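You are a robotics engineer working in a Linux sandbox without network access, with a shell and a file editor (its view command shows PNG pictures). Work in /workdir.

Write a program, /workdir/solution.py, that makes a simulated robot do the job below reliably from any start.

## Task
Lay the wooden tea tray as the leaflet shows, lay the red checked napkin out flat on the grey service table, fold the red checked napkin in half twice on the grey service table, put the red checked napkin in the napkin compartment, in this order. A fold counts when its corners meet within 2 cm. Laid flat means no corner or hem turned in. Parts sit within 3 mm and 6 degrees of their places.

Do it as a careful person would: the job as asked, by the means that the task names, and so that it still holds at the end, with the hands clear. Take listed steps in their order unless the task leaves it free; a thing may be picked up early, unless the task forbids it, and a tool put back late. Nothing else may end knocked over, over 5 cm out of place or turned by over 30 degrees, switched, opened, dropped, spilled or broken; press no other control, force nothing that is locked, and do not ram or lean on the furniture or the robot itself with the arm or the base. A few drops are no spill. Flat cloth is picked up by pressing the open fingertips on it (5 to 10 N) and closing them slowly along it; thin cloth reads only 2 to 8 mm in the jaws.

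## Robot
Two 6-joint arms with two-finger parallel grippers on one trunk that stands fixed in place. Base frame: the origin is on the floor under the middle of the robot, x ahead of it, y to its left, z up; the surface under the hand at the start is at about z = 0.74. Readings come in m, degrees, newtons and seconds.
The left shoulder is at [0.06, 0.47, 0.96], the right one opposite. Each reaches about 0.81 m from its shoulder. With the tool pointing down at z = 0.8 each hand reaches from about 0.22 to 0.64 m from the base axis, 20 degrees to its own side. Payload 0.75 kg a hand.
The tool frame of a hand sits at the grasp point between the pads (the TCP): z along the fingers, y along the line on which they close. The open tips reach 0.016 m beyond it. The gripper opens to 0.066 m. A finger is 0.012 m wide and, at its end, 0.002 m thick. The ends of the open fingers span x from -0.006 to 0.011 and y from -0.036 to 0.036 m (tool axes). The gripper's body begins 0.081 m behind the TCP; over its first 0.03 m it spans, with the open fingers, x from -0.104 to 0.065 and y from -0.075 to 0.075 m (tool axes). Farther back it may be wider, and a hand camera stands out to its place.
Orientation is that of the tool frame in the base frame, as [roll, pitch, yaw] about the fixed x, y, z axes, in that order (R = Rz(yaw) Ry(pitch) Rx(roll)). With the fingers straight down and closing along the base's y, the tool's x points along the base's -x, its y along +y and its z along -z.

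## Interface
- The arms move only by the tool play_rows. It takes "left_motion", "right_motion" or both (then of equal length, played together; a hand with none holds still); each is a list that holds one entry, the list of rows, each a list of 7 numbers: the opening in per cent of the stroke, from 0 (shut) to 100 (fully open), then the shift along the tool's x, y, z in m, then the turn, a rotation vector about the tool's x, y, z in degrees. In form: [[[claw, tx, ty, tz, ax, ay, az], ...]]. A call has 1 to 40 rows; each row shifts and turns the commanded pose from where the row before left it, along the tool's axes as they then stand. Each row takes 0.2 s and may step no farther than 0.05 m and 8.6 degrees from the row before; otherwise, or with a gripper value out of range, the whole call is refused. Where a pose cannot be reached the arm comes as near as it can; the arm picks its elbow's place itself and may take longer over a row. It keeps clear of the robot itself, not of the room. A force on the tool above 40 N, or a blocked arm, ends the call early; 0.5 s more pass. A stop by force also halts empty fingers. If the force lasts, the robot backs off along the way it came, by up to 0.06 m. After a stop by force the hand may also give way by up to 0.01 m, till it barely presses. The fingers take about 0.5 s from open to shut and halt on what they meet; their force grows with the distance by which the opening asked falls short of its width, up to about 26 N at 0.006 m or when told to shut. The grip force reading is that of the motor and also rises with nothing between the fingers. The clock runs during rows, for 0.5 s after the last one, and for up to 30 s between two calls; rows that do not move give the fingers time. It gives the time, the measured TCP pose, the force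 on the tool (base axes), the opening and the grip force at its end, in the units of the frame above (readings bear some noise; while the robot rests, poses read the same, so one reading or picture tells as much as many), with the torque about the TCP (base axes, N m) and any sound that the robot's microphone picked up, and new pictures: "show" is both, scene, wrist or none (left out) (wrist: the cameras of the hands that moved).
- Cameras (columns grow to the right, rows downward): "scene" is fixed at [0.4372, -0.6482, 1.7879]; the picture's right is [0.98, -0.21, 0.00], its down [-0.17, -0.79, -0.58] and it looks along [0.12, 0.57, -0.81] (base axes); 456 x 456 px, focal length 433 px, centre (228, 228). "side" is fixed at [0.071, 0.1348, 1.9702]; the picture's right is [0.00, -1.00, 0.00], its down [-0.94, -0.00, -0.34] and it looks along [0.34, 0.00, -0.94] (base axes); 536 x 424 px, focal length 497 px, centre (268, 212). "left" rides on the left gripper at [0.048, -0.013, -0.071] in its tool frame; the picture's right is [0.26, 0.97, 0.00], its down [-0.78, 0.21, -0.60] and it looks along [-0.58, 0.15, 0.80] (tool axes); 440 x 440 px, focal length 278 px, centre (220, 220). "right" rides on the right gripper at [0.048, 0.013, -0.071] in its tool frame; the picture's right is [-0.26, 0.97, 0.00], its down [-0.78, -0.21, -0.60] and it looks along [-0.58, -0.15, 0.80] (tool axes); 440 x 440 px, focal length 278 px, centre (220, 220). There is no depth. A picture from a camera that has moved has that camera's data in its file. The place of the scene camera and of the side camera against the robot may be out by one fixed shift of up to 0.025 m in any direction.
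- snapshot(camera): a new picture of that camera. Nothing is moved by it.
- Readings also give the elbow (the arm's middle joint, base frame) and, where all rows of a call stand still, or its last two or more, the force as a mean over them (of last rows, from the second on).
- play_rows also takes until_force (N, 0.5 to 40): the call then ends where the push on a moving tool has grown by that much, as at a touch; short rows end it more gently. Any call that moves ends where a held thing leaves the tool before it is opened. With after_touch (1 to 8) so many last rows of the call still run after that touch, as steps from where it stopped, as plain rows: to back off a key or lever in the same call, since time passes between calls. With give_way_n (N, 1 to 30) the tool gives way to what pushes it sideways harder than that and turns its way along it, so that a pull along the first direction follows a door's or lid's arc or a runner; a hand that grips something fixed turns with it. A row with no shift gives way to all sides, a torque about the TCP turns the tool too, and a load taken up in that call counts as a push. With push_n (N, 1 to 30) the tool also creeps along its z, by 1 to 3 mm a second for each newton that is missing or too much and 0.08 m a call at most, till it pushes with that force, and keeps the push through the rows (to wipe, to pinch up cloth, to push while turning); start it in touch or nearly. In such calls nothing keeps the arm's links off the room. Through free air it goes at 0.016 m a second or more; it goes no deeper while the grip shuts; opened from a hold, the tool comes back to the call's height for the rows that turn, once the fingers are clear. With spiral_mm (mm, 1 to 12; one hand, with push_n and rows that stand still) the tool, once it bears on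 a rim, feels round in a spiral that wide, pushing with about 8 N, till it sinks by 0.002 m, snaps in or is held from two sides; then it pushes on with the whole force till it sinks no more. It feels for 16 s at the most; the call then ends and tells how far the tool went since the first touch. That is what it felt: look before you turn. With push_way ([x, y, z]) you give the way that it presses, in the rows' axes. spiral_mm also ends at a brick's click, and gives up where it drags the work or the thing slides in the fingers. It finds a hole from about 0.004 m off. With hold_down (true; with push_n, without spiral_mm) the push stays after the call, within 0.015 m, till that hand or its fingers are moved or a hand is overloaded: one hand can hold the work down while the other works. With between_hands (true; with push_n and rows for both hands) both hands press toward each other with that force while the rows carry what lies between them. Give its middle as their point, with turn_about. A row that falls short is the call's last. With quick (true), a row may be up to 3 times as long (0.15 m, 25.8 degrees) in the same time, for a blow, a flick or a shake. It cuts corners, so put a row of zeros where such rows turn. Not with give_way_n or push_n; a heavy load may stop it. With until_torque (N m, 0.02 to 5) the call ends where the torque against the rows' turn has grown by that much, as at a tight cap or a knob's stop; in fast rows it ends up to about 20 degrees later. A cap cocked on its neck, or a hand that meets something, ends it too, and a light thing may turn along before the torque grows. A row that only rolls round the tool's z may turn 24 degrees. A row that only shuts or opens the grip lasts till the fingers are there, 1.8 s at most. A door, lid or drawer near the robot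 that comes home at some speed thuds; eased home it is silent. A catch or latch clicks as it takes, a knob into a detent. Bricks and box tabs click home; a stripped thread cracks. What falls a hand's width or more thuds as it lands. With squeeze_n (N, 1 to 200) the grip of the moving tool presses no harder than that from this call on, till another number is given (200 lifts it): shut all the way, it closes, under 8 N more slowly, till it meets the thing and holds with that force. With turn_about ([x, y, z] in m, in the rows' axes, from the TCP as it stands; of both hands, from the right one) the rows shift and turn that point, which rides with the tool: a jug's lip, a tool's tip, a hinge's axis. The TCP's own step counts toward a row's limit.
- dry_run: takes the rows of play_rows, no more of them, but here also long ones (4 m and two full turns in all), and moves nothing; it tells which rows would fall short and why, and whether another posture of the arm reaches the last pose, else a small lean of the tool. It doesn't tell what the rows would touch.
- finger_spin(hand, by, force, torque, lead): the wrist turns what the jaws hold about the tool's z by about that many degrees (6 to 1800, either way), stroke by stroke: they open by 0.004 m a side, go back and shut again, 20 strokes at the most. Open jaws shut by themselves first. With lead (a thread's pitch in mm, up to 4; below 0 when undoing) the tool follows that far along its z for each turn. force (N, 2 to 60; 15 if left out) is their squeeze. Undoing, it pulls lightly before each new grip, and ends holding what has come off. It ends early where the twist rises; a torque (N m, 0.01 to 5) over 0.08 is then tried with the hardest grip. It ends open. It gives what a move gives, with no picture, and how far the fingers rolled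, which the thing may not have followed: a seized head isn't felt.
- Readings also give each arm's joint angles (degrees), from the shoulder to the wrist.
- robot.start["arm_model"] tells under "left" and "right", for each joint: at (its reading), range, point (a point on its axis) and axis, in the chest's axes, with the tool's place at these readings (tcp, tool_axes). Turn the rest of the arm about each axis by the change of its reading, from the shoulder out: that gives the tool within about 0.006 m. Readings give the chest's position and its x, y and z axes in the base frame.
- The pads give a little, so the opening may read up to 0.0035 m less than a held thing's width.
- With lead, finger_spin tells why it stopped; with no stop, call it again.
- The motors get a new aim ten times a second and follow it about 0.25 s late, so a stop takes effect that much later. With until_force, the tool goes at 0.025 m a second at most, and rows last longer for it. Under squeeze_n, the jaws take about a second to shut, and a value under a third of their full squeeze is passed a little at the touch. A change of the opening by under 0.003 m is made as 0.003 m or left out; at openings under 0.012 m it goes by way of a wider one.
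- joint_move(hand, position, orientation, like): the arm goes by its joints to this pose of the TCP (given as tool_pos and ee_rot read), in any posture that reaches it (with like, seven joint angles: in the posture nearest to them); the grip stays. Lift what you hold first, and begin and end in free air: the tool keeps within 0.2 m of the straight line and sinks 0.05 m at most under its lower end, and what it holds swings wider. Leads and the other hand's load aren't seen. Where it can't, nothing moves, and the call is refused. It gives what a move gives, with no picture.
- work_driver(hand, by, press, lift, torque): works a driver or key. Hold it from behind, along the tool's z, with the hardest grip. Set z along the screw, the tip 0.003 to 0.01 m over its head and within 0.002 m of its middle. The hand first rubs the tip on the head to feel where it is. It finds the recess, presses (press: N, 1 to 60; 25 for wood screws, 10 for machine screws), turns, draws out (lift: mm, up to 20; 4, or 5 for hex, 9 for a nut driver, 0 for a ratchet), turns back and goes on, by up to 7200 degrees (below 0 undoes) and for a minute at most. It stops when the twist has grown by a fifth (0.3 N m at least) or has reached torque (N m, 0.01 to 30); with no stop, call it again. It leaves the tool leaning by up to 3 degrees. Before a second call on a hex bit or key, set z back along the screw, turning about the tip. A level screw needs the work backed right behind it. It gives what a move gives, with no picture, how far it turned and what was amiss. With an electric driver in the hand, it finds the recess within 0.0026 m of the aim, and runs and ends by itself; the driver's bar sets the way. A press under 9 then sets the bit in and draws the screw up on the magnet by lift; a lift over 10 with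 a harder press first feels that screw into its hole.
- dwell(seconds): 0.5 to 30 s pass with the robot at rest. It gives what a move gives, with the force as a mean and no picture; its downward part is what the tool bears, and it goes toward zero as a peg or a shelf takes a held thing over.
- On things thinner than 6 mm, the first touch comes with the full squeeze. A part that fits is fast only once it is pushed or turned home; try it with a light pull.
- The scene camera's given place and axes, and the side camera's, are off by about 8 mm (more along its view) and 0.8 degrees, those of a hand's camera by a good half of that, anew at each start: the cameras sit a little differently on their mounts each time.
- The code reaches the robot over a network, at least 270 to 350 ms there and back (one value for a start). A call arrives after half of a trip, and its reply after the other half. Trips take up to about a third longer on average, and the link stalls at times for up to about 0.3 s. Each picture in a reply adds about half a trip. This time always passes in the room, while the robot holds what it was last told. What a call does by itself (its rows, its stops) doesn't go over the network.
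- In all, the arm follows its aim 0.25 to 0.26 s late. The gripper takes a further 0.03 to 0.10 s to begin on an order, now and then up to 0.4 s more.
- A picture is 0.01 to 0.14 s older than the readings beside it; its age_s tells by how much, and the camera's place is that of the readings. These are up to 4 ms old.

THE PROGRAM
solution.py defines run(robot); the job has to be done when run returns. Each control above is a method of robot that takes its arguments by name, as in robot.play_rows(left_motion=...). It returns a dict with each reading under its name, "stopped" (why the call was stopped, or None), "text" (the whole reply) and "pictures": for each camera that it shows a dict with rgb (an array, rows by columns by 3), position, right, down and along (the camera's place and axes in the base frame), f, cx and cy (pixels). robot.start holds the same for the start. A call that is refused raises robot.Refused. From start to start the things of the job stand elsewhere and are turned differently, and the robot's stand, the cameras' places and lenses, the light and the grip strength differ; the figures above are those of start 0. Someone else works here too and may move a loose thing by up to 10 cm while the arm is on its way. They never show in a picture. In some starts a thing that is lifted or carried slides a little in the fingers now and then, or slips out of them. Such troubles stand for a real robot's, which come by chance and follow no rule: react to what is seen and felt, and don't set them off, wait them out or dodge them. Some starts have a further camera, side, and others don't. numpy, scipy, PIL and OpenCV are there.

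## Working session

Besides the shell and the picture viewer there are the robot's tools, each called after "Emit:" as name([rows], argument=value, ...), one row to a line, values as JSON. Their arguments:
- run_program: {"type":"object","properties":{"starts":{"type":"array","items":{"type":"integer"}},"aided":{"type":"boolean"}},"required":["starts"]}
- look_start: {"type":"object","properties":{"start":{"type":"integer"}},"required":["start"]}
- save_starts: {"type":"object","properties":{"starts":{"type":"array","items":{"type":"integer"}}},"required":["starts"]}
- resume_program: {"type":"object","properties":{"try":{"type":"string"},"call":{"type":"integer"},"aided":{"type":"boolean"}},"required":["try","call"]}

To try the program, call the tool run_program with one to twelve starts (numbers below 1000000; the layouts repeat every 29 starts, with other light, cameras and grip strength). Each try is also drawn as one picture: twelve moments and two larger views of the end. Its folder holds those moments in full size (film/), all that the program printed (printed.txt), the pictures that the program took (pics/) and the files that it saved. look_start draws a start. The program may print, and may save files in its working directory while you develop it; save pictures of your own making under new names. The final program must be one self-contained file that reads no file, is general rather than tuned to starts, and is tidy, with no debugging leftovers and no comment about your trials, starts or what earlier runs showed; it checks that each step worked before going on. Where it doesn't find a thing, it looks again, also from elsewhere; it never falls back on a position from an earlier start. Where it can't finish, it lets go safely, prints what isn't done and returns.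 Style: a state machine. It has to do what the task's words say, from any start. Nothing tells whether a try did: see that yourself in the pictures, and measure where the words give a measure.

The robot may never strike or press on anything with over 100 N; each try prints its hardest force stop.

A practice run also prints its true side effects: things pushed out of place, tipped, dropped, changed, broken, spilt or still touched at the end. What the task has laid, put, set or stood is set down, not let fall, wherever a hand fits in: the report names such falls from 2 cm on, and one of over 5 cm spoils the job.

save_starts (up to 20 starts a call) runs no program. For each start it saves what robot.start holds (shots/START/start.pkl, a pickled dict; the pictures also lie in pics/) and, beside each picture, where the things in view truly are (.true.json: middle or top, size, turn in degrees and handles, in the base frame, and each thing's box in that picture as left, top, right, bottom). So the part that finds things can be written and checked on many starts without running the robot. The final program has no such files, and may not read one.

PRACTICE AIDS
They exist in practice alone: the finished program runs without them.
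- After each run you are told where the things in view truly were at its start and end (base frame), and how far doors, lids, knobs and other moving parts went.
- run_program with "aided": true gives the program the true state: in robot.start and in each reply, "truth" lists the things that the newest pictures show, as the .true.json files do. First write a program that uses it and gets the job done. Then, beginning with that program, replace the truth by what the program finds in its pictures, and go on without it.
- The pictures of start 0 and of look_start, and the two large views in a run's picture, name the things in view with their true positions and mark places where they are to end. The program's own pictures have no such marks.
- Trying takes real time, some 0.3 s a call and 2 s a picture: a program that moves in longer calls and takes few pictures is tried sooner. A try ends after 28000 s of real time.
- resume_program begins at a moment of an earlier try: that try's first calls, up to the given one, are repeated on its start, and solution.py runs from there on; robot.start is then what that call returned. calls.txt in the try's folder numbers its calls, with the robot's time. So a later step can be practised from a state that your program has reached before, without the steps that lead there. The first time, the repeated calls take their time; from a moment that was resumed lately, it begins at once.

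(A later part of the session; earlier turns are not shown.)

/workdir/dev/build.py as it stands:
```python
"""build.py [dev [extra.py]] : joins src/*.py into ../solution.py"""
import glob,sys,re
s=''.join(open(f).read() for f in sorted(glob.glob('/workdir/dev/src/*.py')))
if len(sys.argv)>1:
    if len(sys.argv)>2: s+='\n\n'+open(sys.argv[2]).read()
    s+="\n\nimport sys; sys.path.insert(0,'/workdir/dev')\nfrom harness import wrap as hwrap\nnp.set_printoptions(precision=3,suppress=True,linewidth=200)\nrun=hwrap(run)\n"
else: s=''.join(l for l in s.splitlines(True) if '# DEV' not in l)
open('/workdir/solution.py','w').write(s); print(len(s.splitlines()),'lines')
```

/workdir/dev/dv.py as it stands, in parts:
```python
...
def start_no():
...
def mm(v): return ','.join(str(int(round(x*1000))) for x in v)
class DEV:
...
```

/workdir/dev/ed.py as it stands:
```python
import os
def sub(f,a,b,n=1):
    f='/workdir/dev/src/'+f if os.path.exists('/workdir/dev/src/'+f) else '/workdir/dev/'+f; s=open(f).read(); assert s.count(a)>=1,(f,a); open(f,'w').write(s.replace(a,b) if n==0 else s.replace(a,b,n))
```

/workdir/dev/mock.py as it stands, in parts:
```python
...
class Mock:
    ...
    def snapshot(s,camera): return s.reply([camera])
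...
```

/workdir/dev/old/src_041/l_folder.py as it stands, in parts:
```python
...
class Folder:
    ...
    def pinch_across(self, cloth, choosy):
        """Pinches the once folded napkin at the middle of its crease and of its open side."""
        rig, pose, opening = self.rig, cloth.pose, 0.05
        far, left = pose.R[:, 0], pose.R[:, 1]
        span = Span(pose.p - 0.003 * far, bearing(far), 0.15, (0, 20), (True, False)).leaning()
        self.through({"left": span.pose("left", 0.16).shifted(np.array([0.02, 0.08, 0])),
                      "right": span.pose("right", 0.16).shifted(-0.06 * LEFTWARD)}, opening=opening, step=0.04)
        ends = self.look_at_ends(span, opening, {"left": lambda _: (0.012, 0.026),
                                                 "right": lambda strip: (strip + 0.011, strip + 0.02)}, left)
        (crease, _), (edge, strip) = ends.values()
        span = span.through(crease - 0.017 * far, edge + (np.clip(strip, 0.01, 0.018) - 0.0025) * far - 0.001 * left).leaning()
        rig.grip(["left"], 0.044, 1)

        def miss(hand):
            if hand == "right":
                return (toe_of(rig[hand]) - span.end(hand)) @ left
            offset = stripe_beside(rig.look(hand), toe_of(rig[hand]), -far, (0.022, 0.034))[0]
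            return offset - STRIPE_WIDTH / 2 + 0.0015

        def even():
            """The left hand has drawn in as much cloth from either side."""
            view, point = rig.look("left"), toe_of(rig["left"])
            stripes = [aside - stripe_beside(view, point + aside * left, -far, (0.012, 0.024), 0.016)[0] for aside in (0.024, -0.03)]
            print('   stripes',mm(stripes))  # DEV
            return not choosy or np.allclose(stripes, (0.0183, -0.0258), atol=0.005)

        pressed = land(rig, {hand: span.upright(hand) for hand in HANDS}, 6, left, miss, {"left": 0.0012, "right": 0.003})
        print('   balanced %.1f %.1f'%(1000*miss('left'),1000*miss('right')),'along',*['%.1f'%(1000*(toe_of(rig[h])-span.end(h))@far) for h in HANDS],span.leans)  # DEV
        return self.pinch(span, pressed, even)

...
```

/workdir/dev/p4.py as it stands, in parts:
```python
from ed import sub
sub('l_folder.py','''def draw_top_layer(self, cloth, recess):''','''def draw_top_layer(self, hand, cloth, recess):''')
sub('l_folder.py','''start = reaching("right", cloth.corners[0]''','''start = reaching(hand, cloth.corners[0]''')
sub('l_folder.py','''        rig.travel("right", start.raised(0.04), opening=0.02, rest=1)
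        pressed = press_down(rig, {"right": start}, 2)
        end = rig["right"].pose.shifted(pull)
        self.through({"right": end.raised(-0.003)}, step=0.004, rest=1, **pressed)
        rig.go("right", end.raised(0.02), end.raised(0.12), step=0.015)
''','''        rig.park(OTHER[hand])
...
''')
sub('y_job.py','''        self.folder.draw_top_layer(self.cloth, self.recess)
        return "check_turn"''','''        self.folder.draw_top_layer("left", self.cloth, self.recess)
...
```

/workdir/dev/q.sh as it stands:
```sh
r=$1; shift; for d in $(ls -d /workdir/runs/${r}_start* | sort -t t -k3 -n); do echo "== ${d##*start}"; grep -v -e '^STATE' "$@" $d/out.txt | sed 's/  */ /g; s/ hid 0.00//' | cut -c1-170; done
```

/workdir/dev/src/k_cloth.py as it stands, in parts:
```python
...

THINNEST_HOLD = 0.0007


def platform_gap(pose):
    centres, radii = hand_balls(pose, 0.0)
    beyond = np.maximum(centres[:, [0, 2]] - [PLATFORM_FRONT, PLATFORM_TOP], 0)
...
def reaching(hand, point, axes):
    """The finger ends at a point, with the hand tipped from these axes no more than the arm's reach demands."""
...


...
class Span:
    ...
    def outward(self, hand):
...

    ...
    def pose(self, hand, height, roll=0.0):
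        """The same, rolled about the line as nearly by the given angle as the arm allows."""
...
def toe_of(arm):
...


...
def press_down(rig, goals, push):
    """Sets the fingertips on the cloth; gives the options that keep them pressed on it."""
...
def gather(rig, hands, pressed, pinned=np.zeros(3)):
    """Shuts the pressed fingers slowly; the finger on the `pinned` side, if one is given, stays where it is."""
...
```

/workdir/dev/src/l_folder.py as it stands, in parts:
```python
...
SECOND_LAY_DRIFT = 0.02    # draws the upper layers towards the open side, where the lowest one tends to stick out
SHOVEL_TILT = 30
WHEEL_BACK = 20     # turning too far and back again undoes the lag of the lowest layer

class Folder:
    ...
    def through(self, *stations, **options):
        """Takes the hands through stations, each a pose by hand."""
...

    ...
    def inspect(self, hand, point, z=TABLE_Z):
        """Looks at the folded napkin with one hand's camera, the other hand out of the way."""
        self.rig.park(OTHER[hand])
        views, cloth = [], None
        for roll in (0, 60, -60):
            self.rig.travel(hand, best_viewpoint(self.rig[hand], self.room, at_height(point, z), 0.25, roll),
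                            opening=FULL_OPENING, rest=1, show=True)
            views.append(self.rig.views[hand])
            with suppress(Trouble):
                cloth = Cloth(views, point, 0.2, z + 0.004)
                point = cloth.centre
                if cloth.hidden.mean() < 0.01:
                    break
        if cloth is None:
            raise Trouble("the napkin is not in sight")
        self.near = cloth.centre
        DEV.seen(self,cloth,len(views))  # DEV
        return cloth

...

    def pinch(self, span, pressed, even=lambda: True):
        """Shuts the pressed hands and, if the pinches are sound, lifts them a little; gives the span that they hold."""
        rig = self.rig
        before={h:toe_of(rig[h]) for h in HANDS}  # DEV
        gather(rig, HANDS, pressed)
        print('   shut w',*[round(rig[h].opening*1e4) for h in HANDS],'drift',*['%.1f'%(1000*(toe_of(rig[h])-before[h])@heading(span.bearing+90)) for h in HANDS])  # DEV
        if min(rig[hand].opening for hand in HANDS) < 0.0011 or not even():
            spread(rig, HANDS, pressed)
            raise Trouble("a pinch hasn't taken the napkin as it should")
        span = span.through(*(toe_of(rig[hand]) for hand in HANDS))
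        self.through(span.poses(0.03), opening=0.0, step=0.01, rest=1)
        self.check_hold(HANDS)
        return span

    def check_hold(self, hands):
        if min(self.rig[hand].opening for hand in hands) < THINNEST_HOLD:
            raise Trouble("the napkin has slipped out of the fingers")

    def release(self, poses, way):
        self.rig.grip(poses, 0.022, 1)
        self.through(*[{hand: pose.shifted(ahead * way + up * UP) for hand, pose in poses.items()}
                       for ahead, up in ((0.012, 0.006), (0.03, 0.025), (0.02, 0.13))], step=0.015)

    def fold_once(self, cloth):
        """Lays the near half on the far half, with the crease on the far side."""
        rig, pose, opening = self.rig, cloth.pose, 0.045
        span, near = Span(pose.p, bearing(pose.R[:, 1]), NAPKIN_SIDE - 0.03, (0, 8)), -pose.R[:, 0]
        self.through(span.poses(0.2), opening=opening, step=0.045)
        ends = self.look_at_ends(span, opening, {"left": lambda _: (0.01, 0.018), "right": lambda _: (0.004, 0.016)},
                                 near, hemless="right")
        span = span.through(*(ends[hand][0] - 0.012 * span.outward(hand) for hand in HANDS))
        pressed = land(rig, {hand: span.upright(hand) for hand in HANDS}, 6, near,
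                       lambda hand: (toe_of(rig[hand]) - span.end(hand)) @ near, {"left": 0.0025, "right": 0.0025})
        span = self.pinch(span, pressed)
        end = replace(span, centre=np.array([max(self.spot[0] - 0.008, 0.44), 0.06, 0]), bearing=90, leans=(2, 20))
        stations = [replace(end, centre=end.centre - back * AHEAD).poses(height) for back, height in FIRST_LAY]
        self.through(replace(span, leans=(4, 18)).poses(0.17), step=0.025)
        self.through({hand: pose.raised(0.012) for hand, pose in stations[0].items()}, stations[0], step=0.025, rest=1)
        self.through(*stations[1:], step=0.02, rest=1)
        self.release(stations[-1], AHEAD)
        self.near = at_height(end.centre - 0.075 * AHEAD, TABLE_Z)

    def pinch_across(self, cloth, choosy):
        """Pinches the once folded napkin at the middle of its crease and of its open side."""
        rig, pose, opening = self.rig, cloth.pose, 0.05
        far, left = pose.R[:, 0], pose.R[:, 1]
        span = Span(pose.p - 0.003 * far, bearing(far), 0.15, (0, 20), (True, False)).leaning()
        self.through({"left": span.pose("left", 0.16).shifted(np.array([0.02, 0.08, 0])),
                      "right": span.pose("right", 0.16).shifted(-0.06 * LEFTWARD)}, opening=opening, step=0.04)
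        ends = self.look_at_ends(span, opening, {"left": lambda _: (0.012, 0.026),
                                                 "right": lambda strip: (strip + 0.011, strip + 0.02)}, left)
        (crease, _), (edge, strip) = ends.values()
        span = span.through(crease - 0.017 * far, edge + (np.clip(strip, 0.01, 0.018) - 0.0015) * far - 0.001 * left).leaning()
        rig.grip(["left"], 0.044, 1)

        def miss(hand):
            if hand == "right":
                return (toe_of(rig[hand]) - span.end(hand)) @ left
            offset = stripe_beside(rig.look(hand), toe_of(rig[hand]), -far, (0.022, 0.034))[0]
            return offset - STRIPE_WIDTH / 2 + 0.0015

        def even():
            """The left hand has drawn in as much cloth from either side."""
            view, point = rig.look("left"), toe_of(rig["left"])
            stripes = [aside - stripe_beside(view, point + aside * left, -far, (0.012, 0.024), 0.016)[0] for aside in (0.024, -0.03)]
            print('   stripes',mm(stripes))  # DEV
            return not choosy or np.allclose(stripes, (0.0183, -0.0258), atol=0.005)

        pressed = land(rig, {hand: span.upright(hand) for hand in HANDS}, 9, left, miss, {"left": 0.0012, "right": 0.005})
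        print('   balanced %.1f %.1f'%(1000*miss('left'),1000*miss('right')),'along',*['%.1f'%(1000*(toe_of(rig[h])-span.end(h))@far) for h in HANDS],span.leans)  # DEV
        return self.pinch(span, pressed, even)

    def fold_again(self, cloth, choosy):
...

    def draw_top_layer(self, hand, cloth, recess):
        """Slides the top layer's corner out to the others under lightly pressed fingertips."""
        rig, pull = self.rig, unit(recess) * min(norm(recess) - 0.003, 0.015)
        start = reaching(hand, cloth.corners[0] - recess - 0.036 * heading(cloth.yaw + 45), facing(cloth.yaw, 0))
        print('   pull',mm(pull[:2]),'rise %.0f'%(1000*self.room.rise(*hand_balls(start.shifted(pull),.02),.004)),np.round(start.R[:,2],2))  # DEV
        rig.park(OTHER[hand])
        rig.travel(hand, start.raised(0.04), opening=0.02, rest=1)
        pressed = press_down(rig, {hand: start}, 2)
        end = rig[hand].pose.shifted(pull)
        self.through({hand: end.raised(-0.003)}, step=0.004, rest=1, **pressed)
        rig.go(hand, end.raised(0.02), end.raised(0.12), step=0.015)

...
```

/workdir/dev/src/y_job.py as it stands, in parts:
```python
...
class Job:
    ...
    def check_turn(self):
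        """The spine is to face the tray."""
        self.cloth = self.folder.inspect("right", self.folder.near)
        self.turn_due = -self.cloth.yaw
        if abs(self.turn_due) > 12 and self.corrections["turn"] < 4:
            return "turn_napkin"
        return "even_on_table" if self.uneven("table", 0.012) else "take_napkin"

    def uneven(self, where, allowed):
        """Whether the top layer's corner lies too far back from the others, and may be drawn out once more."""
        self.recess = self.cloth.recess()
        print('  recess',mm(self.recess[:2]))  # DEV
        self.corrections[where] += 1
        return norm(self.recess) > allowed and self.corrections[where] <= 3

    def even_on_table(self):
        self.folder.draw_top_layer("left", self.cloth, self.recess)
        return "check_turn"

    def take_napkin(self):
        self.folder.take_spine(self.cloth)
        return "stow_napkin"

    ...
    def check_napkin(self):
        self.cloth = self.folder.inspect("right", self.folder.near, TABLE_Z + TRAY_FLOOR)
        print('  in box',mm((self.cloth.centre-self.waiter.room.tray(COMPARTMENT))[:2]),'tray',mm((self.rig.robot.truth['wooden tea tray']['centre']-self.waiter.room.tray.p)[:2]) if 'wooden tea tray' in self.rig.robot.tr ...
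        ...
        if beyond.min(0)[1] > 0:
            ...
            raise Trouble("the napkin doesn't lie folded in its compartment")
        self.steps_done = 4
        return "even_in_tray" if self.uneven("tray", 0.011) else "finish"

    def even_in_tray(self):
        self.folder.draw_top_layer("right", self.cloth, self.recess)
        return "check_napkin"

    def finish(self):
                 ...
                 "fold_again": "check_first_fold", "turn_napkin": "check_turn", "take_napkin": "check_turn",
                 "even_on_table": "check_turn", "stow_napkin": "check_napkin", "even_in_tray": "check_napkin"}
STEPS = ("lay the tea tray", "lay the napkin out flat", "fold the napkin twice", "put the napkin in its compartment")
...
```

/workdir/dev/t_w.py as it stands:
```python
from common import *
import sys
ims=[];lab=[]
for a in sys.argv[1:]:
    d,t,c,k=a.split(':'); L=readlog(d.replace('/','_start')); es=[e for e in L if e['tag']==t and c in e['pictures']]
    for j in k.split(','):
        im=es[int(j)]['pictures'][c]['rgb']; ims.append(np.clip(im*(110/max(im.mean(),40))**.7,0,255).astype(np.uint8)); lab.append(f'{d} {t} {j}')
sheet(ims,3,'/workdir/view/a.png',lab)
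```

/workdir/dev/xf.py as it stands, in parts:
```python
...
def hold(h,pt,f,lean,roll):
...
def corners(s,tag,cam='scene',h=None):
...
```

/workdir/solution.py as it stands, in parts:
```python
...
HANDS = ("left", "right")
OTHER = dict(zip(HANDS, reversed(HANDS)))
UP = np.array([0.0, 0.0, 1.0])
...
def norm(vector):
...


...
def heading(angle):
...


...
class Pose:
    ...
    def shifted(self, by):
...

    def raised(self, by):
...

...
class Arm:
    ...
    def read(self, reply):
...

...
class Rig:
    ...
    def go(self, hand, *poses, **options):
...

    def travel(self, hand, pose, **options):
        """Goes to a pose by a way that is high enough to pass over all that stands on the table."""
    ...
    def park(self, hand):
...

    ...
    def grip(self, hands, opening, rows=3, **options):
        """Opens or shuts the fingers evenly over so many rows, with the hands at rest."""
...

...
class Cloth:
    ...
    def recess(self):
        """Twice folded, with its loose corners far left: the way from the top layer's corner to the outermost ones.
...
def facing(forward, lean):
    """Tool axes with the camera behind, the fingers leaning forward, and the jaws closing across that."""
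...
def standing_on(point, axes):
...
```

```bash
cd /workdir/dev; cp -r src old/src_047; python3 - <<'E'
from ed import sub
sub('l_folder.py','''(np.clip(strip, 0.01, 0.018) - 0.0015) * far''','''(np.clip(strip, 0.005, 0.018) - PINCH_MARGIN) * far''')
sub('l_folder.py','''SHOVEL_TILT = 30
''','''PINCH_MARGIN = 0.0025      # the fingertips land this far short of the upper layer, so that they bear on the lower one
SHOVEL_TILT = 30
''')
sub('l_folder.py','''9, left, miss, {"left": 0.0012, "right": 0.005})''','''6, left, miss, {"left": 0.0012, "right": 0.003})''')
sub('l_folder.py','''    def pinch(self, span, pressed, even=lambda: True):
        """Shuts the pressed hands and, if the pinches are sound, lifts them a little; gives the span that they hold."""
        rig = self.rig
        before={h:toe_of(rig[h]) for h in HANDS}  # DEV
        gather(rig, HANDS, pressed)
        print('   shut w',*[round(rig[h].opening*1e4) for h in HANDS],'drift',*['%.1f'%(1000*(toe_of(rig[h])-before[h])@heading(span.bearing+90)) for h in HANDS])  # DEV
        if min(rig[hand].opening for hand in HANDS) < 0.0011 or not even():
''','''    def take_up(self, span, pressed, sound):
        """Lifts the pinches a little, or undoes them if they aren't sound; gives the span that they hold."""
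        rig = self.rig
        if min(rig[hand].opening for hand in HANDS) < 0.0011 or not sound:
''')
sub('l_folder.py','''        span = self.pinch(span, pressed)
''','''        gather(rig, HANDS, pressed)
        print('   shut w',*[round(rig[h].opening*1e4) for h in HANDS],'drift 0 0')  # DEV
        span = self.take_up(span, pressed, max(rig[hand].opening for hand in HANDS) < WAD)
''')
sub('l_folder.py','''        return self.pinch(span, pressed, even)
''','''        gather(rig, HANDS, pressed)
        print('   shut w',*[round(rig[h].opening*1e4) for h in HANDS],'drift 0 0')  # DEV
        sound = not choosy or even()
        if sound and rig["right"].opening < TWO_LAYERS:
            self.bite_again(span, pressed)
        return self.take_up(span, pressed, sound)

    def bite_again(self, span, pressed):
        """The right hand has caught only the lower layer: it hops inwards along the ridge that it has raised."""
        rig, arm = self.rig, self.rig["right"]
        rig.grip(["right"], REOPEN, 2, **pressed)
        goal = standing_on(span.end("right") - (PINCH_MARGIN + 0.003) * span.outward("right"), arm.pose.R)
        rig.go("right", arm.pose.raised(0.02), goal.raised(0.02), opening=REOPEN + 0.008, step=0.01)
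        DEV.pic(self,'bite','right')  # DEV
        gather(rig, ["right"], press_down(rig, {"right": goal}, 5))
        print('   again w',round(arm.opening*1e4))  # DEV
        DEV.pic(self,'bitten','right')  # DEV
''')
sub('l_folder.py','''return not choosy or np.allclose(stripes''','''return np.allclose(stripes''')
sub('k_cloth.py','''THINNEST_HOLD = 0.0007
''','''THINNEST_HOLD = 0.0007
TWO_LAYERS = 0.0033     # a pinch that holds both layers is at least so thick
WAD = 0.0048            # one layer that reads thicker has bunched up
REOPEN = 0.016
''')
sub('y_job.py','''        return "even_on_table" if self.uneven("table", 0.012) else "take_napkin"

    def uneven(self, where, allowed):
        """Whether the top layer's corner lies too far back from the others, and may be drawn out once more."""
        self.recess = self.cloth.recess()
        print('  recess',mm(self.recess[:2]))  # DEV
        self.corrections[where] += 1
        return norm(self.recess) > allowed and self.corrections[where] <= 3

    def even_on_table(self):
        self.folder.draw_top_layer("left", self.cloth, self.recess)
        return "check_turn"
''','''        return "take_napkin"
''')
sub('y_job.py','''        self.steps_done = 4
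        return "even_in_tray" if self.uneven("tray", 0.011) else "finish"

    def even_in_tray(self):
        self.folder.draw_top_layer("right", self.cloth, self.recess)
        return "check_napkin"
''','''        self.recess = self.cloth.recess()
        print('  recess',mm(self.recess[:2]))  # DEV
        if norm(self.recess) > 0.01 and self.corrections["corners"] < 3:
            return "even_corners"
        self.steps_done = 4 if norm(self.recess) < 0.02 else 2
        return "finish"

    def even_corners(self):
        self.corrections["corners"] += 1
        self.folder.draw_top_layer(self.cloth, self.recess)
        return "check_napkin"
''')
sub('y_job.py','''                 "even_on_table": "check_turn", "stow_napkin": "check_napkin", "even_in_tray": "check_napkin"}''','''                 "stow_napkin": "check_napkin", "even_corners": "check_napkin"}''')
sub('l_folder.py','''    def draw_top_layer(self, hand, cloth, recess):''','''    def draw_top_layer(self, cloth, recess):''')
sub('l_folder.py','''        start = reaching(hand, cloth.corners[0] - recess - 0.036 * heading(cloth.yaw + 45), facing(cloth.yaw, 0))''','''        start = reaching("right", cloth.corners[0] - recess - 0.036 * heading(cloth.yaw + 45) + 0.002 * UP,
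                         facing(cloth.yaw, 0))''')
sub('l_folder.py','''        rig.park(OTHER[hand])
        rig.travel(hand, start.raised(0.04), opening=0.02, rest=1)
        pressed = press_down(rig, {hand: start}, 2)
        end = rig[hand].pose.shifted(pull)
        self.through({hand: end.raised(-0.003)}, step=0.004, rest=1, **pressed)
        rig.go(hand, end.raised(0.02), end.raised(0.12), step=0.015)''','''        rig.travel("right", start.raised(0.04), opening=0.02, rest=1)
        pressed = press_down(rig, {"right": start}, 2)
        end = rig["right"].pose.shifted(pull)
        self.through({"right": end.raised(-0.003)}, step=0.004, rest=1, **pressed)
        rig.go("right", end.raised(0.02), end.raised(0.12), step=0.015)''')
E
cat >> dv.py <<'E'
def _pic(f,tag,cam):
    if not DEV.napkin_only: return
    r=f.rig.robot; t=r.tag; r.tag=tag; r.snapshot(camera=cam); r.tag=t
DEV.pic=staticmethod(_pic)
E
cat > x48.py <<'E'
exec(open('/workdir/dev/dv.py').read())
DEV.napkin_only=True; DEV.verbose=False; DEV.trace=False
PINCH_MARGIN=.0055
REOPEN=.016 if start_no() in (203,210,217,221,230,206) else .028
print('reopen',REOPEN)
E
python3 build.py dev x48.py; python3 -c "import ast;ast.parse(open('/workdir/solution.py').read())"
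```

```text
2076 lines
```

Emit:
run_program(starts=[203,207,210,212,217,218,221,224,230,213,204,206], aided=true)

```text
start 203: the program ran to its end; ended at 354 s after 144 calls; force stops 0; side effects: none; picture: runs/048_start203/film.png
truly, at the start (base frame, m): small steel teapot middle [0.478, 0.561, 0.78], turned -167.0 degrees; tea infuser middle [0.414, 0.401, 0.764], turned 21.0 degrees; teapot lid middle [0.389, 0.273, 0.755], turned -89.0 degrees; clay cup middle [0.594, 0.275, 0.771], turned 3.0 degrees; red checked napkin middle [0.438, 0.042, 0.74], its own corners [[0.287, 0.223, 0.741], [0.26, -0.099, 0.741], [0.582, -0.131, 0.741], [0.608, 0.191, 0.741]], 100% lying open; grey service table top [0.57, 0.09, 0.74], turned -90.0 degrees; napkin compartment top [0.369, -0.255, 0.746], turned -90.0 degrees; wooden tea tray middle [0.438, -0.255, 0.753], turned -90.0 degrees
truly, at the end (base frame, m): small steel teapot middle [0.478, 0.561, 0.78], turned -167.0 degrees; tea infuser middle [0.414, 0.401, 0.764], turned 21.0 degrees; teapot lid middle [0.389, 0.273, 0.755], turned -89.0 degrees; clay cup middle [0.594, 0.275, 0.771], turned 3.0 degrees; red checked napkin middle [0.378, -0.261, 0.75], its own corners [[0.46, -0.191, 0.747], [0.455, -0.186, 0.75], [0.449, -0.183, 0.748], [0.452, -0.183, 0.747]], 26% lying open; grey service table top [0.57, 0.09, 0.74], turned -90.0 degrees; napkin compartment top [0.369, -0.255, 0.746], turned -90.0 degrees; wooden tea tray middle [0.438, -0.255, 0.753], turned -90.0 degrees
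reopen 0.016
Done. | real 674

start 207: the program ran to its end; ended at 296 s after 120 calls; force stops 0; side effects: none; picture: runs/048_start207/film.png
truly, at the start (base frame, m): small steel teapot middle [0.674, 0.226, 0.78], turned 164.0 degrees; tea infuser middle [0.432, 0.202, 0.764], turned 110.0 degrees; teapot lid middle [0.312, 0.279, 0.755], turned -58.0 degrees; clay cup middle [0.292, 0.39, 0.771], turned -156.0 degrees; red checked napkin middle [0.374, 0.016, 0.74], its own corners [[0.199, 0.174, 0.741], [0.218, -0.148, 0.741], [0.541, -0.136, 0.741], [0.522, 0.187, 0.741]], 100% lying open; grey service table top [0.52, 0.04, 0.74], turned -90.0 degrees; napkin compartment top [0.319, -0.305, 0.746], turned -90.0 degrees; wooden tea tray middle [0.388, -0.305, 0.753], turned -90.0 degrees; tea tray leaflet middle [0.714, -0.095, 0.873], turned -101.0 degrees
truly, at the end (base frame, m): small steel teapot middle [0.674, 0.226, 0.78], turned 164.0 degrees; tea infuser middle [0.515, 0.204, 0.764], turned 111.0 degrees; teapot lid middle [0.312, 0.279, 0.755], turned -58.0 degrees; clay cup middle [0.292, 0.39, 0.771], turned -156.0 degrees; red checked napkin middle [0.402, 0.113, 0.75], its own corners [[0.465, 0.012, 0.741], [0.461, 0.004, 0.741], [0.529, 0.149, 0.741], [0.454, 0.162, 0.741]], 33% lying open; grey service table top [0.52, 0.04, 0.74], turned -90.0 degrees; napkin compartment top [0.319, -0.305, 0.746], turned -90.0 degrees; wooden tea tray middle [0.388, -0.305, 0.753], turned -90.0 degrees
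reopen 0.028
Not done: fold the napkin twice; put the napkin in its compartment | real 574

start 210: the program ran to its end; ended at 280 s after 116 calls; force stops 0; side effects: none; picture: runs/048_start210/film.png
truly, at the start (base frame, m): small steel teapot middle [0.444, 0.266, 0.78], turned -73.0 degrees; tea infuser middle [0.314, 0.29, 0.764], turned 110.0 degrees; teapot lid middle [0.454, 0.403, 0.755], turned -89.0 degrees; clay cup middle [0.693, 0.258, 0.771], turned 122.0 degrees; red checked napkin middle [0.438, 0.034, 0.74], its own corners [[0.239, 0.162, 0.741], [0.31, -0.154, 0.741], [0.626, -0.089, 0.741], [0.555, 0.226, 0.741]], 100% lying open; grey service table top [0.52, 0.04, 0.74], turned -90.0 degrees; napkin compartment top [0.319, -0.305, 0.746], turned -90.0 degrees; wooden tea tray middle [0.388, -0.305, 0.753], turned -90.0 degrees; tea tray leaflet middle [0.751, -0.067, 0.873], turned -90.0 degrees
truly, at the end (base frame, m): small steel teapot middle [0.456, 0.264, 0.78], turned -50.0 degrees; tea infuser middle [0.314, 0.29, 0.764], turned 110.0 degrees; teapot lid middle [0.454, 0.403, 0.755], turned -89.0 degrees; clay cup middle [0.693, 0.258, 0.771], turned 122.0 degrees; red checked napkin middle [0.328, -0.311, 0.752], its own corners [[0.397, -0.239, 0.747], [0.404, -0.236, 0.75], [0.404, -0.235, 0.749], [0.4, -0.236, 0.748]], 24% lying open; grey service table top [0.52, 0.04, 0.74], turned -90.0 degrees; napkin compartment top [0.319, -0.305, 0.746], turned -90.0 degrees; wooden tea tray middle [0.388, -0.305, 0.753], turned -90.0 degrees
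reopen 0.016
Done. | real 605

start 212: the program ran to its end; ended at 201 s after 84 calls; force stops 0; side effects: none; picture: runs/048_start212/film.png
truly, at the start (base frame, m): small steel teapot middle [0.533, 0.534, 0.78], turned -125.0 degrees; tea infuser middle [0.425, 0.307, 0.764], turned 35.0 degrees; teapot lid middle [0.285, 0.337, 0.755], turned 0.0 degrees; clay cup middle [0.36, 0.516, 0.771], turned 153.0 degrees; red checked napkin middle [0.439, 0.065, 0.74], its own corners [[0.236, 0.186, 0.741], [0.317, -0.126, 0.741], [0.631, -0.052, 0.741], [0.55, 0.261, 0.741]], 100% lying open; grey service table top [0.57, 0.09, 0.74], turned -90.0 degrees; napkin compartment top [0.369, -0.255, 0.746], turned -90.0 degrees; wooden tea tray middle [0.438, -0.255, 0.753], turned -90.0 degrees
truly, at the end (base frame, m): small steel teapot middle [0.533, 0.534, 0.78], turned -125.0 degrees; tea infuser middle [0.425, 0.307, 0.764], turned 35.0 degrees; teapot lid middle [0.285, 0.337, 0.755], turned 0.0 degrees; clay cup middle [0.36, 0.516, 0.771], turned 153.0 degrees; red checked napkin middle [0.418, 0.115, 0.748], its own corners [[0.473, -0.004, 0.741], [0.475, -0.006, 0.741], [0.545, 0.156, 0.741], [0.497, 0.178, 0.741]], 37% lying open; grey service table top [0.57, 0.09, 0.74], turned -90.0 degrees; napkin compartment top [0.369, -0.255, 0.746], turned -90.0 degrees; wooden tea tray middle [0.438, -0.255, 0.753], turned -90.0 degrees
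reopen 0.028
Not done: fold the napkin twice; put the napkin in its compartment | real 393

start 217: the program ran to its end; ended at 303 s after 124 calls; force stops 0; side effects: none; picture: runs/048_start217/film.png
truly, at the start (base frame, m): small steel teapot middle [0.459, 0.448, 0.78], turned -82.0 degrees; tea infuser middle [0.294, 0.391, 0.764], turned 102.0 degrees; teapot lid middle [0.433, 0.311, 0.755], turned 35.0 degrees; clay cup middle [0.323, 0.486, 0.771], turned -23.0 degrees; red checked napkin middle [0.386, 0.087, 0.74], its own corners [[0.193, 0.219, 0.729], [0.252, -0.097, 0.741], [0.57, -0.041, 0.741], [0.509, 0.276, 0.741]], 100% lying open; grey service table top [0.57, 0.09, 0.74], turned -90.0 degrees; napkin compartment top [0.369, -0.255, 0.746], turned -90.0 degrees; wooden tea tray middle [0.438, -0.255, 0.753], turned -90.0 degrees; tea tray leaflet middle [0.756, -0.062, 0.873], turned -95.0 degrees
truly, at the end (base frame, m): small steel teapot middle [0.459, 0.448, 0.78], turned -82.0 degrees; tea infuser middle [0.294, 0.391, 0.764], turned 102.0 degrees; teapot lid middle [0.433, 0.311, 0.755], turned 35.0 degrees; clay cup middle [0.323, 0.486, 0.771], turned -23.0 degrees; red checked napkin middle [0.375, -0.253, 0.749], its own corners [[0.458, -0.176, 0.747], [0.452, -0.174, 0.749], [0.444, -0.175, 0.748], [0.447, -0.175, 0.748]], 26% lying open; grey service table top [0.57, 0.09, 0.74], turned -90.0 degrees; napkin compartment top [0.369, -0.255, 0.746], turned -90.0 degrees; wooden tea tray middle [0.438, -0.255, 0.753], turned -90.0 degrees
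reopen 0.016
Done. | real 587

start 218: the program ran to its end; ended at 284 s after 116 calls; force stops 0; side effects: none; picture: runs/048_start218/film.png
truly, at the start (base frame, m): small steel teapot middle [0.591, 0.38, 0.78], turned -140.0 degrees; tea infuser middle [0.345, 0.328, 0.764], turned -103.0 degrees; teapot lid middle [0.457, 0.404, 0.755], turned -177.0 degrees; clay cup middle [0.439, 0.546, 0.771], turned 44.0 degrees; red checked napkin middle [0.467, 0.069, 0.74], its own corners [[0.267, 0.196, 0.741], [0.339, -0.119, 0.741], [0.655, -0.053, 0.746], [0.583, 0.262, 0.741]], 100% lying open; grey service table top [0.57, 0.09, 0.74], turned -90.0 degrees; napkin compartment top [0.369, -0.255, 0.746], turned -90.0 degrees; wooden tea tray middle [0.438, -0.255, 0.753], turned -90.0 degrees
truly, at the end (base frame, m): small steel teapot middle [0.591, 0.38, 0.78], turned -140.0 degrees; tea infuser middle [0.345, 0.328, 0.764], turned -103.0 degrees; teapot lid middle [0.457, 0.404, 0.755], turned -177.0 degrees; clay cup middle [0.439, 0.546, 0.771], turned 44.0 degrees; red checked napkin middle [0.37, -0.253, 0.751], its own corners [[0.448, -0.175, 0.747], [0.444, -0.182, 0.749], [0.437, -0.174, 0.749], [0.443, -0.175, 0.748]], 26% lying open; grey service table top [0.57, 0.09, 0.74], turned -90.0 degrees; napkin compartment top [0.369, -0.255, 0.746], turned -90.0 degrees; wooden tea tray middle [0.438, -0.255, 0.753], turned -90.0 degrees
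reopen 0.028
Done. | real 584

start 221: the program ran to its end; ended at 362 s after 146 calls; force stops 0; side effects: none; picture: runs/048_start221/film.png
truly, at the start (base frame, m): small steel teapot middle [0.497, 0.481, 0.78], turned 83.0 degrees; tea infuser middle [0.475, 0.278, 0.764], turned 87.0 degrees; teapot lid middle [0.439, 0.614, 0.755], turned -130.0 degrees; clay cup middle [0.295, 0.311, 0.771], turned -60.0 degrees; red checked napkin middle [0.394, 0.062, 0.74], its own corners [[0.315, 0.284, 0.741], [0.189, -0.007, 0.715], [0.465, -0.132, 0.771], [0.604, 0.142, 0.741]], 100% lying open; grey service table top [0.57, 0.09, 0.74], turned -90.0 degrees; napkin compartment top [0.369, -0.255, 0.746], turned -90.0 degrees; wooden tea tray middle [0.438, -0.255, 0.753], turned -90.0 degrees
truly, at the end (base frame, m): small steel teapot middle [0.497, 0.481, 0.78], turned 83.0 degrees; tea infuser middle [0.475, 0.278, 0.764], turned 87.0 degrees; teapot lid middle [0.439, 0.614, 0.755], turned -130.0 degrees; clay cup middle [0.295, 0.311, 0.771], turned -60.0 degrees; red checked napkin middle [0.378, -0.231, 0.759], its own corners [[0.358, -0.094, 0.772], [0.444, -0.332, 0.749], [0.451, -0.331, 0.748], [0.447, -0.324, 0.747]], 28% lying open; grey service table top [0.57, 0.09, 0.74], turned -90.0 degrees; napkin compartment top [0.369, -0.255, 0.746], turned -90.0 degrees; wooden tea tray middle [0.438, -0.255, 0.753], turned -90.0 degrees
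reopen 0.016
Not done: put the napkin in its compartment | real 715

start 224: the program ran to its end; ended at 369 s after 156 calls; force stops 0; side effects: none; picture: runs/048_start224/film.png
truly, at the start (base frame, m): small steel teapot middle [0.551, 0.509, 0.78], turned -7.0 degrees; tea infuser middle [0.471, 0.34, 0.764], turned 47.0 degrees; teapot lid middle [0.632, 0.29, 0.755], turned 68.0 degrees; clay cup middle [0.289, 0.48, 0.771], turned 123.0 degrees; red checked napkin middle [0.452, 0.127, 0.74], its own corners [[0.279, 0.287, 0.741], [0.294, -0.035, 0.741], [0.617, -0.027, 0.741], [0.602, 0.296, 0.741]], 100% lying open; grey service table top [0.57, 0.09, 0.74], turned -90.0 degrees; napkin compartment top [0.369, -0.255, 0.746], turned -90.0 degrees; wooden tea tray middle [0.438, -0.255, 0.753], turned -90.0 degrees
truly, at the end (base frame, m): small steel teapot middle [0.551, 0.509, 0.78], turned -7.0 degrees; tea infuser middle [0.471, 0.34, 0.764], turned 47.0 degrees; teapot lid middle [0.632, 0.29, 0.755], turned 68.0 degrees; clay cup middle [0.289, 0.48, 0.771], turned 123.0 degrees; red checked napkin middle [0.371, -0.248, 0.75], its own corners [[0.448, -0.17, 0.747], [0.443, -0.168, 0.749], [0.435, -0.163, 0.748], [0.439, -0.164, 0.748]], 27% lying open; grey service table top [0.57, 0.09, 0.74], turned -90.0 degrees; napkin compartment top [0.369, -0.255, 0.746], turned -90.0 degrees; wooden tea tray middle [0.438, -0.255, 0.753], turned -90.0 degrees
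reopen 0.028
Done. | real 689

start 230: the program ran to its end; ended at 281 s after 111 calls; force stops 0; side effects: none; picture: runs/048_start230/film.png
truly, at the start (base frame, m): small steel teapot middle [0.645, 0.434, 0.78], turned -173.0 degrees; tea infuser middle [0.492, 0.446, 0.764], turned -17.0 degrees; teapot lid middle [0.299, 0.42, 0.755], turned -92.0 degrees; clay cup middle [0.571, 0.315, 0.771], turned 63.0 degrees; red checked napkin middle [0.411, 0.093, 0.74], its own corners [[0.216, 0.228, 0.741], [0.276, -0.09, 0.741], [0.595, -0.036, 0.741], [0.535, 0.281, 0.741]], 100% lying open; grey service table top [0.57, 0.09, 0.74], turned -90.0 degrees; napkin compartment top [0.369, -0.255, 0.746], turned -90.0 degrees; wooden tea tray middle [0.438, -0.255, 0.753], turned -90.0 degrees
truly, at the end (base frame, m): small steel teapot middle [0.645, 0.434, 0.78], turned -173.0 degrees; tea infuser middle [0.492, 0.446, 0.764], turned -17.0 degrees; teapot lid middle [0.299, 0.42, 0.755], turned -92.0 degrees; clay cup middle [0.571, 0.315, 0.771], turned 63.0 degrees; red checked napkin middle [0.372, -0.268, 0.75], its own corners [[0.446, -0.191, 0.747], [0.447, -0.197, 0.75], [0.453, -0.192, 0.749], [0.443, -0.19, 0.747]], 26% lying open; grey service table top [0.57, 0.09, 0.74], turned -90.0 degrees; napkin compartment top [0.369, -0.255, 0.746], turned -90.0 degrees; wooden tea tray middle [0.438, -0.255, 0.753], turned -90.0 degrees
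reopen 0.016
Done. | real 590

start 213: the program ran to its end; ended at 337 s after 137 calls; force stops 0; side effects: none; picture: runs/048_start213/film.png
truly, at the start (base frame, m): small steel teapot middle [0.668, 0.233, 0.78], turned 18.0 degrees; tea infuser middle [0.474, 0.214, 0.764], turned -36.0 degrees; teapot lid middle [0.388, 0.38, 0.755], turned 98.0 degrees; clay cup middle [0.506, 0.352, 0.771], turned -106.0 degrees; red checked napkin middle [0.382, -0.008, 0.74], its own corners [[0.198, 0.141, 0.741], [0.233, -0.18, 0.741], [0.555, -0.151, 0.741], [0.52, 0.17, 0.741]], 100% lying open; grey service table top [0.52, 0.04, 0.74], turned -90.0 degrees; napkin compartment top [0.319, -0.305, 0.746], turned -90.0 degrees; wooden tea tray middle [0.388, -0.305, 0.753], turned -90.0 degrees
truly, at the end (base frame, m): small steel teapot middle [0.668, 0.233, 0.78], turned 18.0 degrees; tea infuser middle [0.516, 0.213, 0.764], turned -47.0 degrees; teapot lid middle [0.388, 0.38, 0.755], turned 98.0 degrees; clay cup middle [0.506, 0.352, 0.771], turned -106.0 degrees; red checked napkin middle [0.335, -0.312, 0.751], its own corners [[0.404, -0.244, 0.747], [0.417, -0.236, 0.763], [0.419, -0.242, 0.748], [0.396, -0.244, 0.748]], 28% lying open; grey service table top [0.52, 0.04, 0.74], turned -90.0 degrees; napkin compartment top [0.319, -0.305, 0.746], turned -90.0 degrees; wooden tea tray middle [0.388, -0.305, 0.753], turned -90.0 degrees
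reopen 0.028
Done. | real 656

start 204: the program ran to its end; ended at 241 s after 107 calls; force stops 0; side effects: none; picture: runs/048_start204/film.png
truly, at the start (base frame, m): small steel teapot middle [0.582, 0.383, 0.78], turned -118.0 degrees; tea infuser middle [0.389, 0.274, 0.764], turned -2.0 degrees; teapot lid middle [0.504, 0.215, 0.755], turned 153.0 degrees; clay cup middle [0.332, 0.457, 0.771], turned 33.0 degrees; red checked napkin middle [0.413, 0.005, 0.74], its own corners [[0.242, 0.167, 0.741], [0.253, -0.156, 0.741], [0.576, -0.151, 0.741], [0.564, 0.172, 0.741]], 100% lying open; grey service table top [0.57, 0.04, 0.74], turned -90.0 degrees; napkin compartment top [0.369, -0.305, 0.746], turned -90.0 degrees; wooden tea tray middle [0.438, -0.305, 0.753], turned -90.0 degrees
truly, at the end (base frame, m): small steel teapot middle [0.582, 0.383, 0.78], turned -118.0 degrees; tea infuser middle [0.389, 0.274, 0.764], turned -2.0 degrees; teapot lid middle [0.504, 0.215, 0.755], turned 153.0 degrees; clay cup middle [0.332, 0.457, 0.771], turned 33.0 degrees; red checked napkin middle [0.418, 0.112, 0.749], its own corners [[0.484, 0.009, 0.741], [0.477, -0.008, 0.741], [0.544, 0.144, 0.741], [0.477, 0.124, 0.741]], 34% lying open; grey service table top [0.57, 0.04, 0.74], turned -90.0 degrees; napkin compartment top [0.369, -0.305, 0.746], turned -90.0 degrees; wooden tea tray middle [0.438, -0.305, 0.753], turned -90.0 degrees
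reopen 0.028
Not done: fold the napkin twice; put the napkin in its compartment | real 481

start 206: the program ran to its end; ended at 296 s after 123 calls; force stops 0; side effects: none; picture: runs/048_start206/film.png
truly, at the start (base frame, m): small steel teapot middle [0.762, 0.454, 0.78], turned 132.0 degrees; tea infuser middle [0.436, 0.349, 0.764], turned -46.0 degrees; teapot lid middle [0.539, 0.218, 0.755], turned -156.0 degrees; clay cup middle [0.579, 0.334, 0.771], turned -178.0 degrees; red checked napkin middle [0.46, 0.023, 0.74], its own corners [[0.298, 0.195, 0.741], [0.291, -0.128, 0.741], [0.613, -0.142, 0.741], [0.621, 0.181, 0.741]], 100% lying open; grey service table top [0.62, 0.04, 0.74], turned -90.0 degrees; napkin compartment top [0.419, -0.305, 0.746], turned -90.0 degrees
truly, at the end (base frame, m): small steel teapot middle [0.762, 0.454, 0.78], turned 132.0 degrees; tea infuser middle [0.436, 0.349, 0.764], turned -46.0 degrees; teapot lid middle [0.539, 0.218, 0.755], turned -156.0 degrees; clay cup middle [0.579, 0.334, 0.771], turned -178.0 degrees; red checked napkin middle [0.417, -0.294, 0.751], its own corners [[0.489, -0.213, 0.747], [0.491, -0.222, 0.75], [0.487, -0.214, 0.748], [0.49, -0.214, 0.747]], 26% lying open; grey service table top [0.62, 0.04, 0.74], turned -90.0 degrees; napkin compartment top [0.419, -0.305, 0.746], turned -90.0 degrees; wooden tea tray middle [0.488, -0.305, 0.753], turned -90.0 degrees
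reopen 0.016
Done. | real 628
```

```bash
cd /workdir/dev; python3 t_all.py 048 | cut -c1-130; for s in 203 210 217 221 230 206 207 212 218 224 213 204; do echo $s $(grep -h -E "shut w|again w|held w|reopen|recess|balanced" /workdir/runs/048_start$s/out.txt | sed 's/drift 0 0//' | tr '\n' '|' ); done
```

```text
048/203 F1  -8   6  -2   4 st 15 | a   7   2  -4  -5 b  -7   1   4   2 M 16 | a   6  -2  -5   1 b  -5   3   3  -0 M 14 | 0-1:  12 
048/204 F1  -8   7  -1   7 st 12 | a  53 -60 -62  68 b -26  -3  67 -37 M166 | 0-1: -15
048/206 F1  -5   6   0   5 st 16 | a   1   2   1  -4 b  -2  -0   4  -1 M  7 | a  -0   1  -2   1 b   3   2   2  -6 M 10 | 0-1:   5 
048/207 F1  -7   7  -4   6 st 12 | a  60 -83 -42  66 b -38   9  74 -45 M160 | 0-1:  -6
048/210 F1  -6   6   0   6 st 15 | a  -4   1   3  -0 b  -4  -2   4   3 M 10 | a  -4  -1   3   3 b  -2   1   1   0 M  8 | 0-1:  -3 
048/212 F1  -9   2   2   5 st 13 | a  70 -90 -52  72 b -54  36  72 -53 M185 | 0-1:  -3
048/213 F1  -8   3   0   5 st 13 | a  -3 -10  19  -7 b  -8  -3  -0  11 M 30 | a  -5 -13  10   8 b  -3  -3  -0   6 M 27 | 0-1:   4 
048/217 F1  -9   6  -3   7 st 12 | a   4  -3  -2   0 b  -8   2   5   1 M 15 | a   8  -3  -6   2 b  -1   0   0   1 M 14 | 0-1:   4 
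048/218 F1  -8   3   1   7 st 14 | a   7   2   1  -9 b  -8   1   5   3 M 20 | a   5   0  -6   1 b   1   1   3  -6 M 11 | 0-1:  16 
048/221 F1  -6   8  -1   5 st 12 | a  -2   2   3  -3 b  -4  -1   4   2 M  9 | a -182  56  63  63 b -51  17  20  13 M256 | 0-1:   0
048/224 F1  -6   7  -3   7 st 12 | a   3  -2   0  -2 b  -7   1   5   1 M 12 | a   6  -2  -6   2 b  -4   2   4  -2 M 15 | 0-1:   5 
048/230 F1  -9   5  -3   4 st 12 | a  -4  -6   6   4 b  -8  -1   6   3 M 17 | a  -1  -4   6  -0 b   2   3   0  -4 M 10 | 0-1:  -7 
203 shut w 18 18 | balanced 1.8 2.2 along -0.7 2.8 (8, 18)| shut w 32 40 | balanced -0.7 1.0 along -0.8 1.0 (4, 20)| shut w 18 54 | held w 18 22| recess 18,4| recess 13,3| recess 5,3|
210 shut w 24 43 | balanced 0.3 0.8 along -1.1 -1.5 (8, 18)| shut w 16 24 | again w 59| held w 16 24| recess 4,2|
217 shut w 24 22 | balanced -1.7 3.2 along 2.2 1.1 (8, 18)| shut w 36 48 | held w 16 18| recess 19,1| recess 13,2| recess 7,2|
221 shut w 24 24 | balanced -1.2 2.1 along -1.6 1.4 (8, 18)| shut w 17 24 | again w 48| held w 17 44|
230 shut w 24 24 | balanced -0.2 2.0 along 2.2 0.4 (4, 18)| shut w 24 28 | again w 24| held w 21 24| recess 7,5|
206 shut w 22 22 | balanced -0.5 3.4 along -0.7 1.3 (4, 20)| shut w 18 18 | again w 43| held w 15 37| recess 4,15| recess 3,10| recess 2,8|
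207 shut w 0 25 | shut w 25 19 | balanced -0.2 0.9 along 0.7 0.7 (8, 18)| shut w 19 22 | again w 25| held w 15 22|
212 shut w 29 26 | balanced 0.5 1.5 along 2.7 0.1 (8, 18)| shut w 18 22 | again w 22| held w 18 14|
218 shut w 18 21 | balanced -1.5 2.3 along 0.1 0.6 (4, 20)| shut w 23 34 | held w 21 26| recess 15,15| recess 10,11| recess 4,7|
224 shut w 0 23 | shut w 18 23 | balanced -2.0 3.3 along 0.5 1.6 (8, 18)| shut w 37 39 | held w 16 39| recess 16,12| recess 8,7| recess 5,6|
213 shut w 18 33 | balanced -1.2 -1.2 along 0.6 0.9 (8, 18)| shut w 21 18 | again w 24| held w 21 21| recess 28,-3| recess 20,1| recess 11,6| recess 9,3|
204 shut w 0 24 | shut w 24 18 | balanced 1.0 -0.6 along -1.2 -0.7 (8, 18)| shut w 24 32 | again w 18| held w 21 18|
```

```bash
cd /workdir/dev; python3 t_w.py 048/203:bite:right:0 048/203:bitten:right:0 048/221:bite:right:0 048/212:bite:right:0 048/212:bitten:right:0 048/221:bitten:right:0
```

```text
Traceback (most recent call last):
  File "/workdir/dev/t_w.py", line 7, in <module>
    im=es[int(j)]['pictures'][c]['rgb']; ims.append(np.clip(im*(110/max(im.mean(),40))**.7,0,255).astype(np.uint8)); lab.append(f'{d} {t} {j}')
       ~~^^^^^^^^
IndexError: list index out of range
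```

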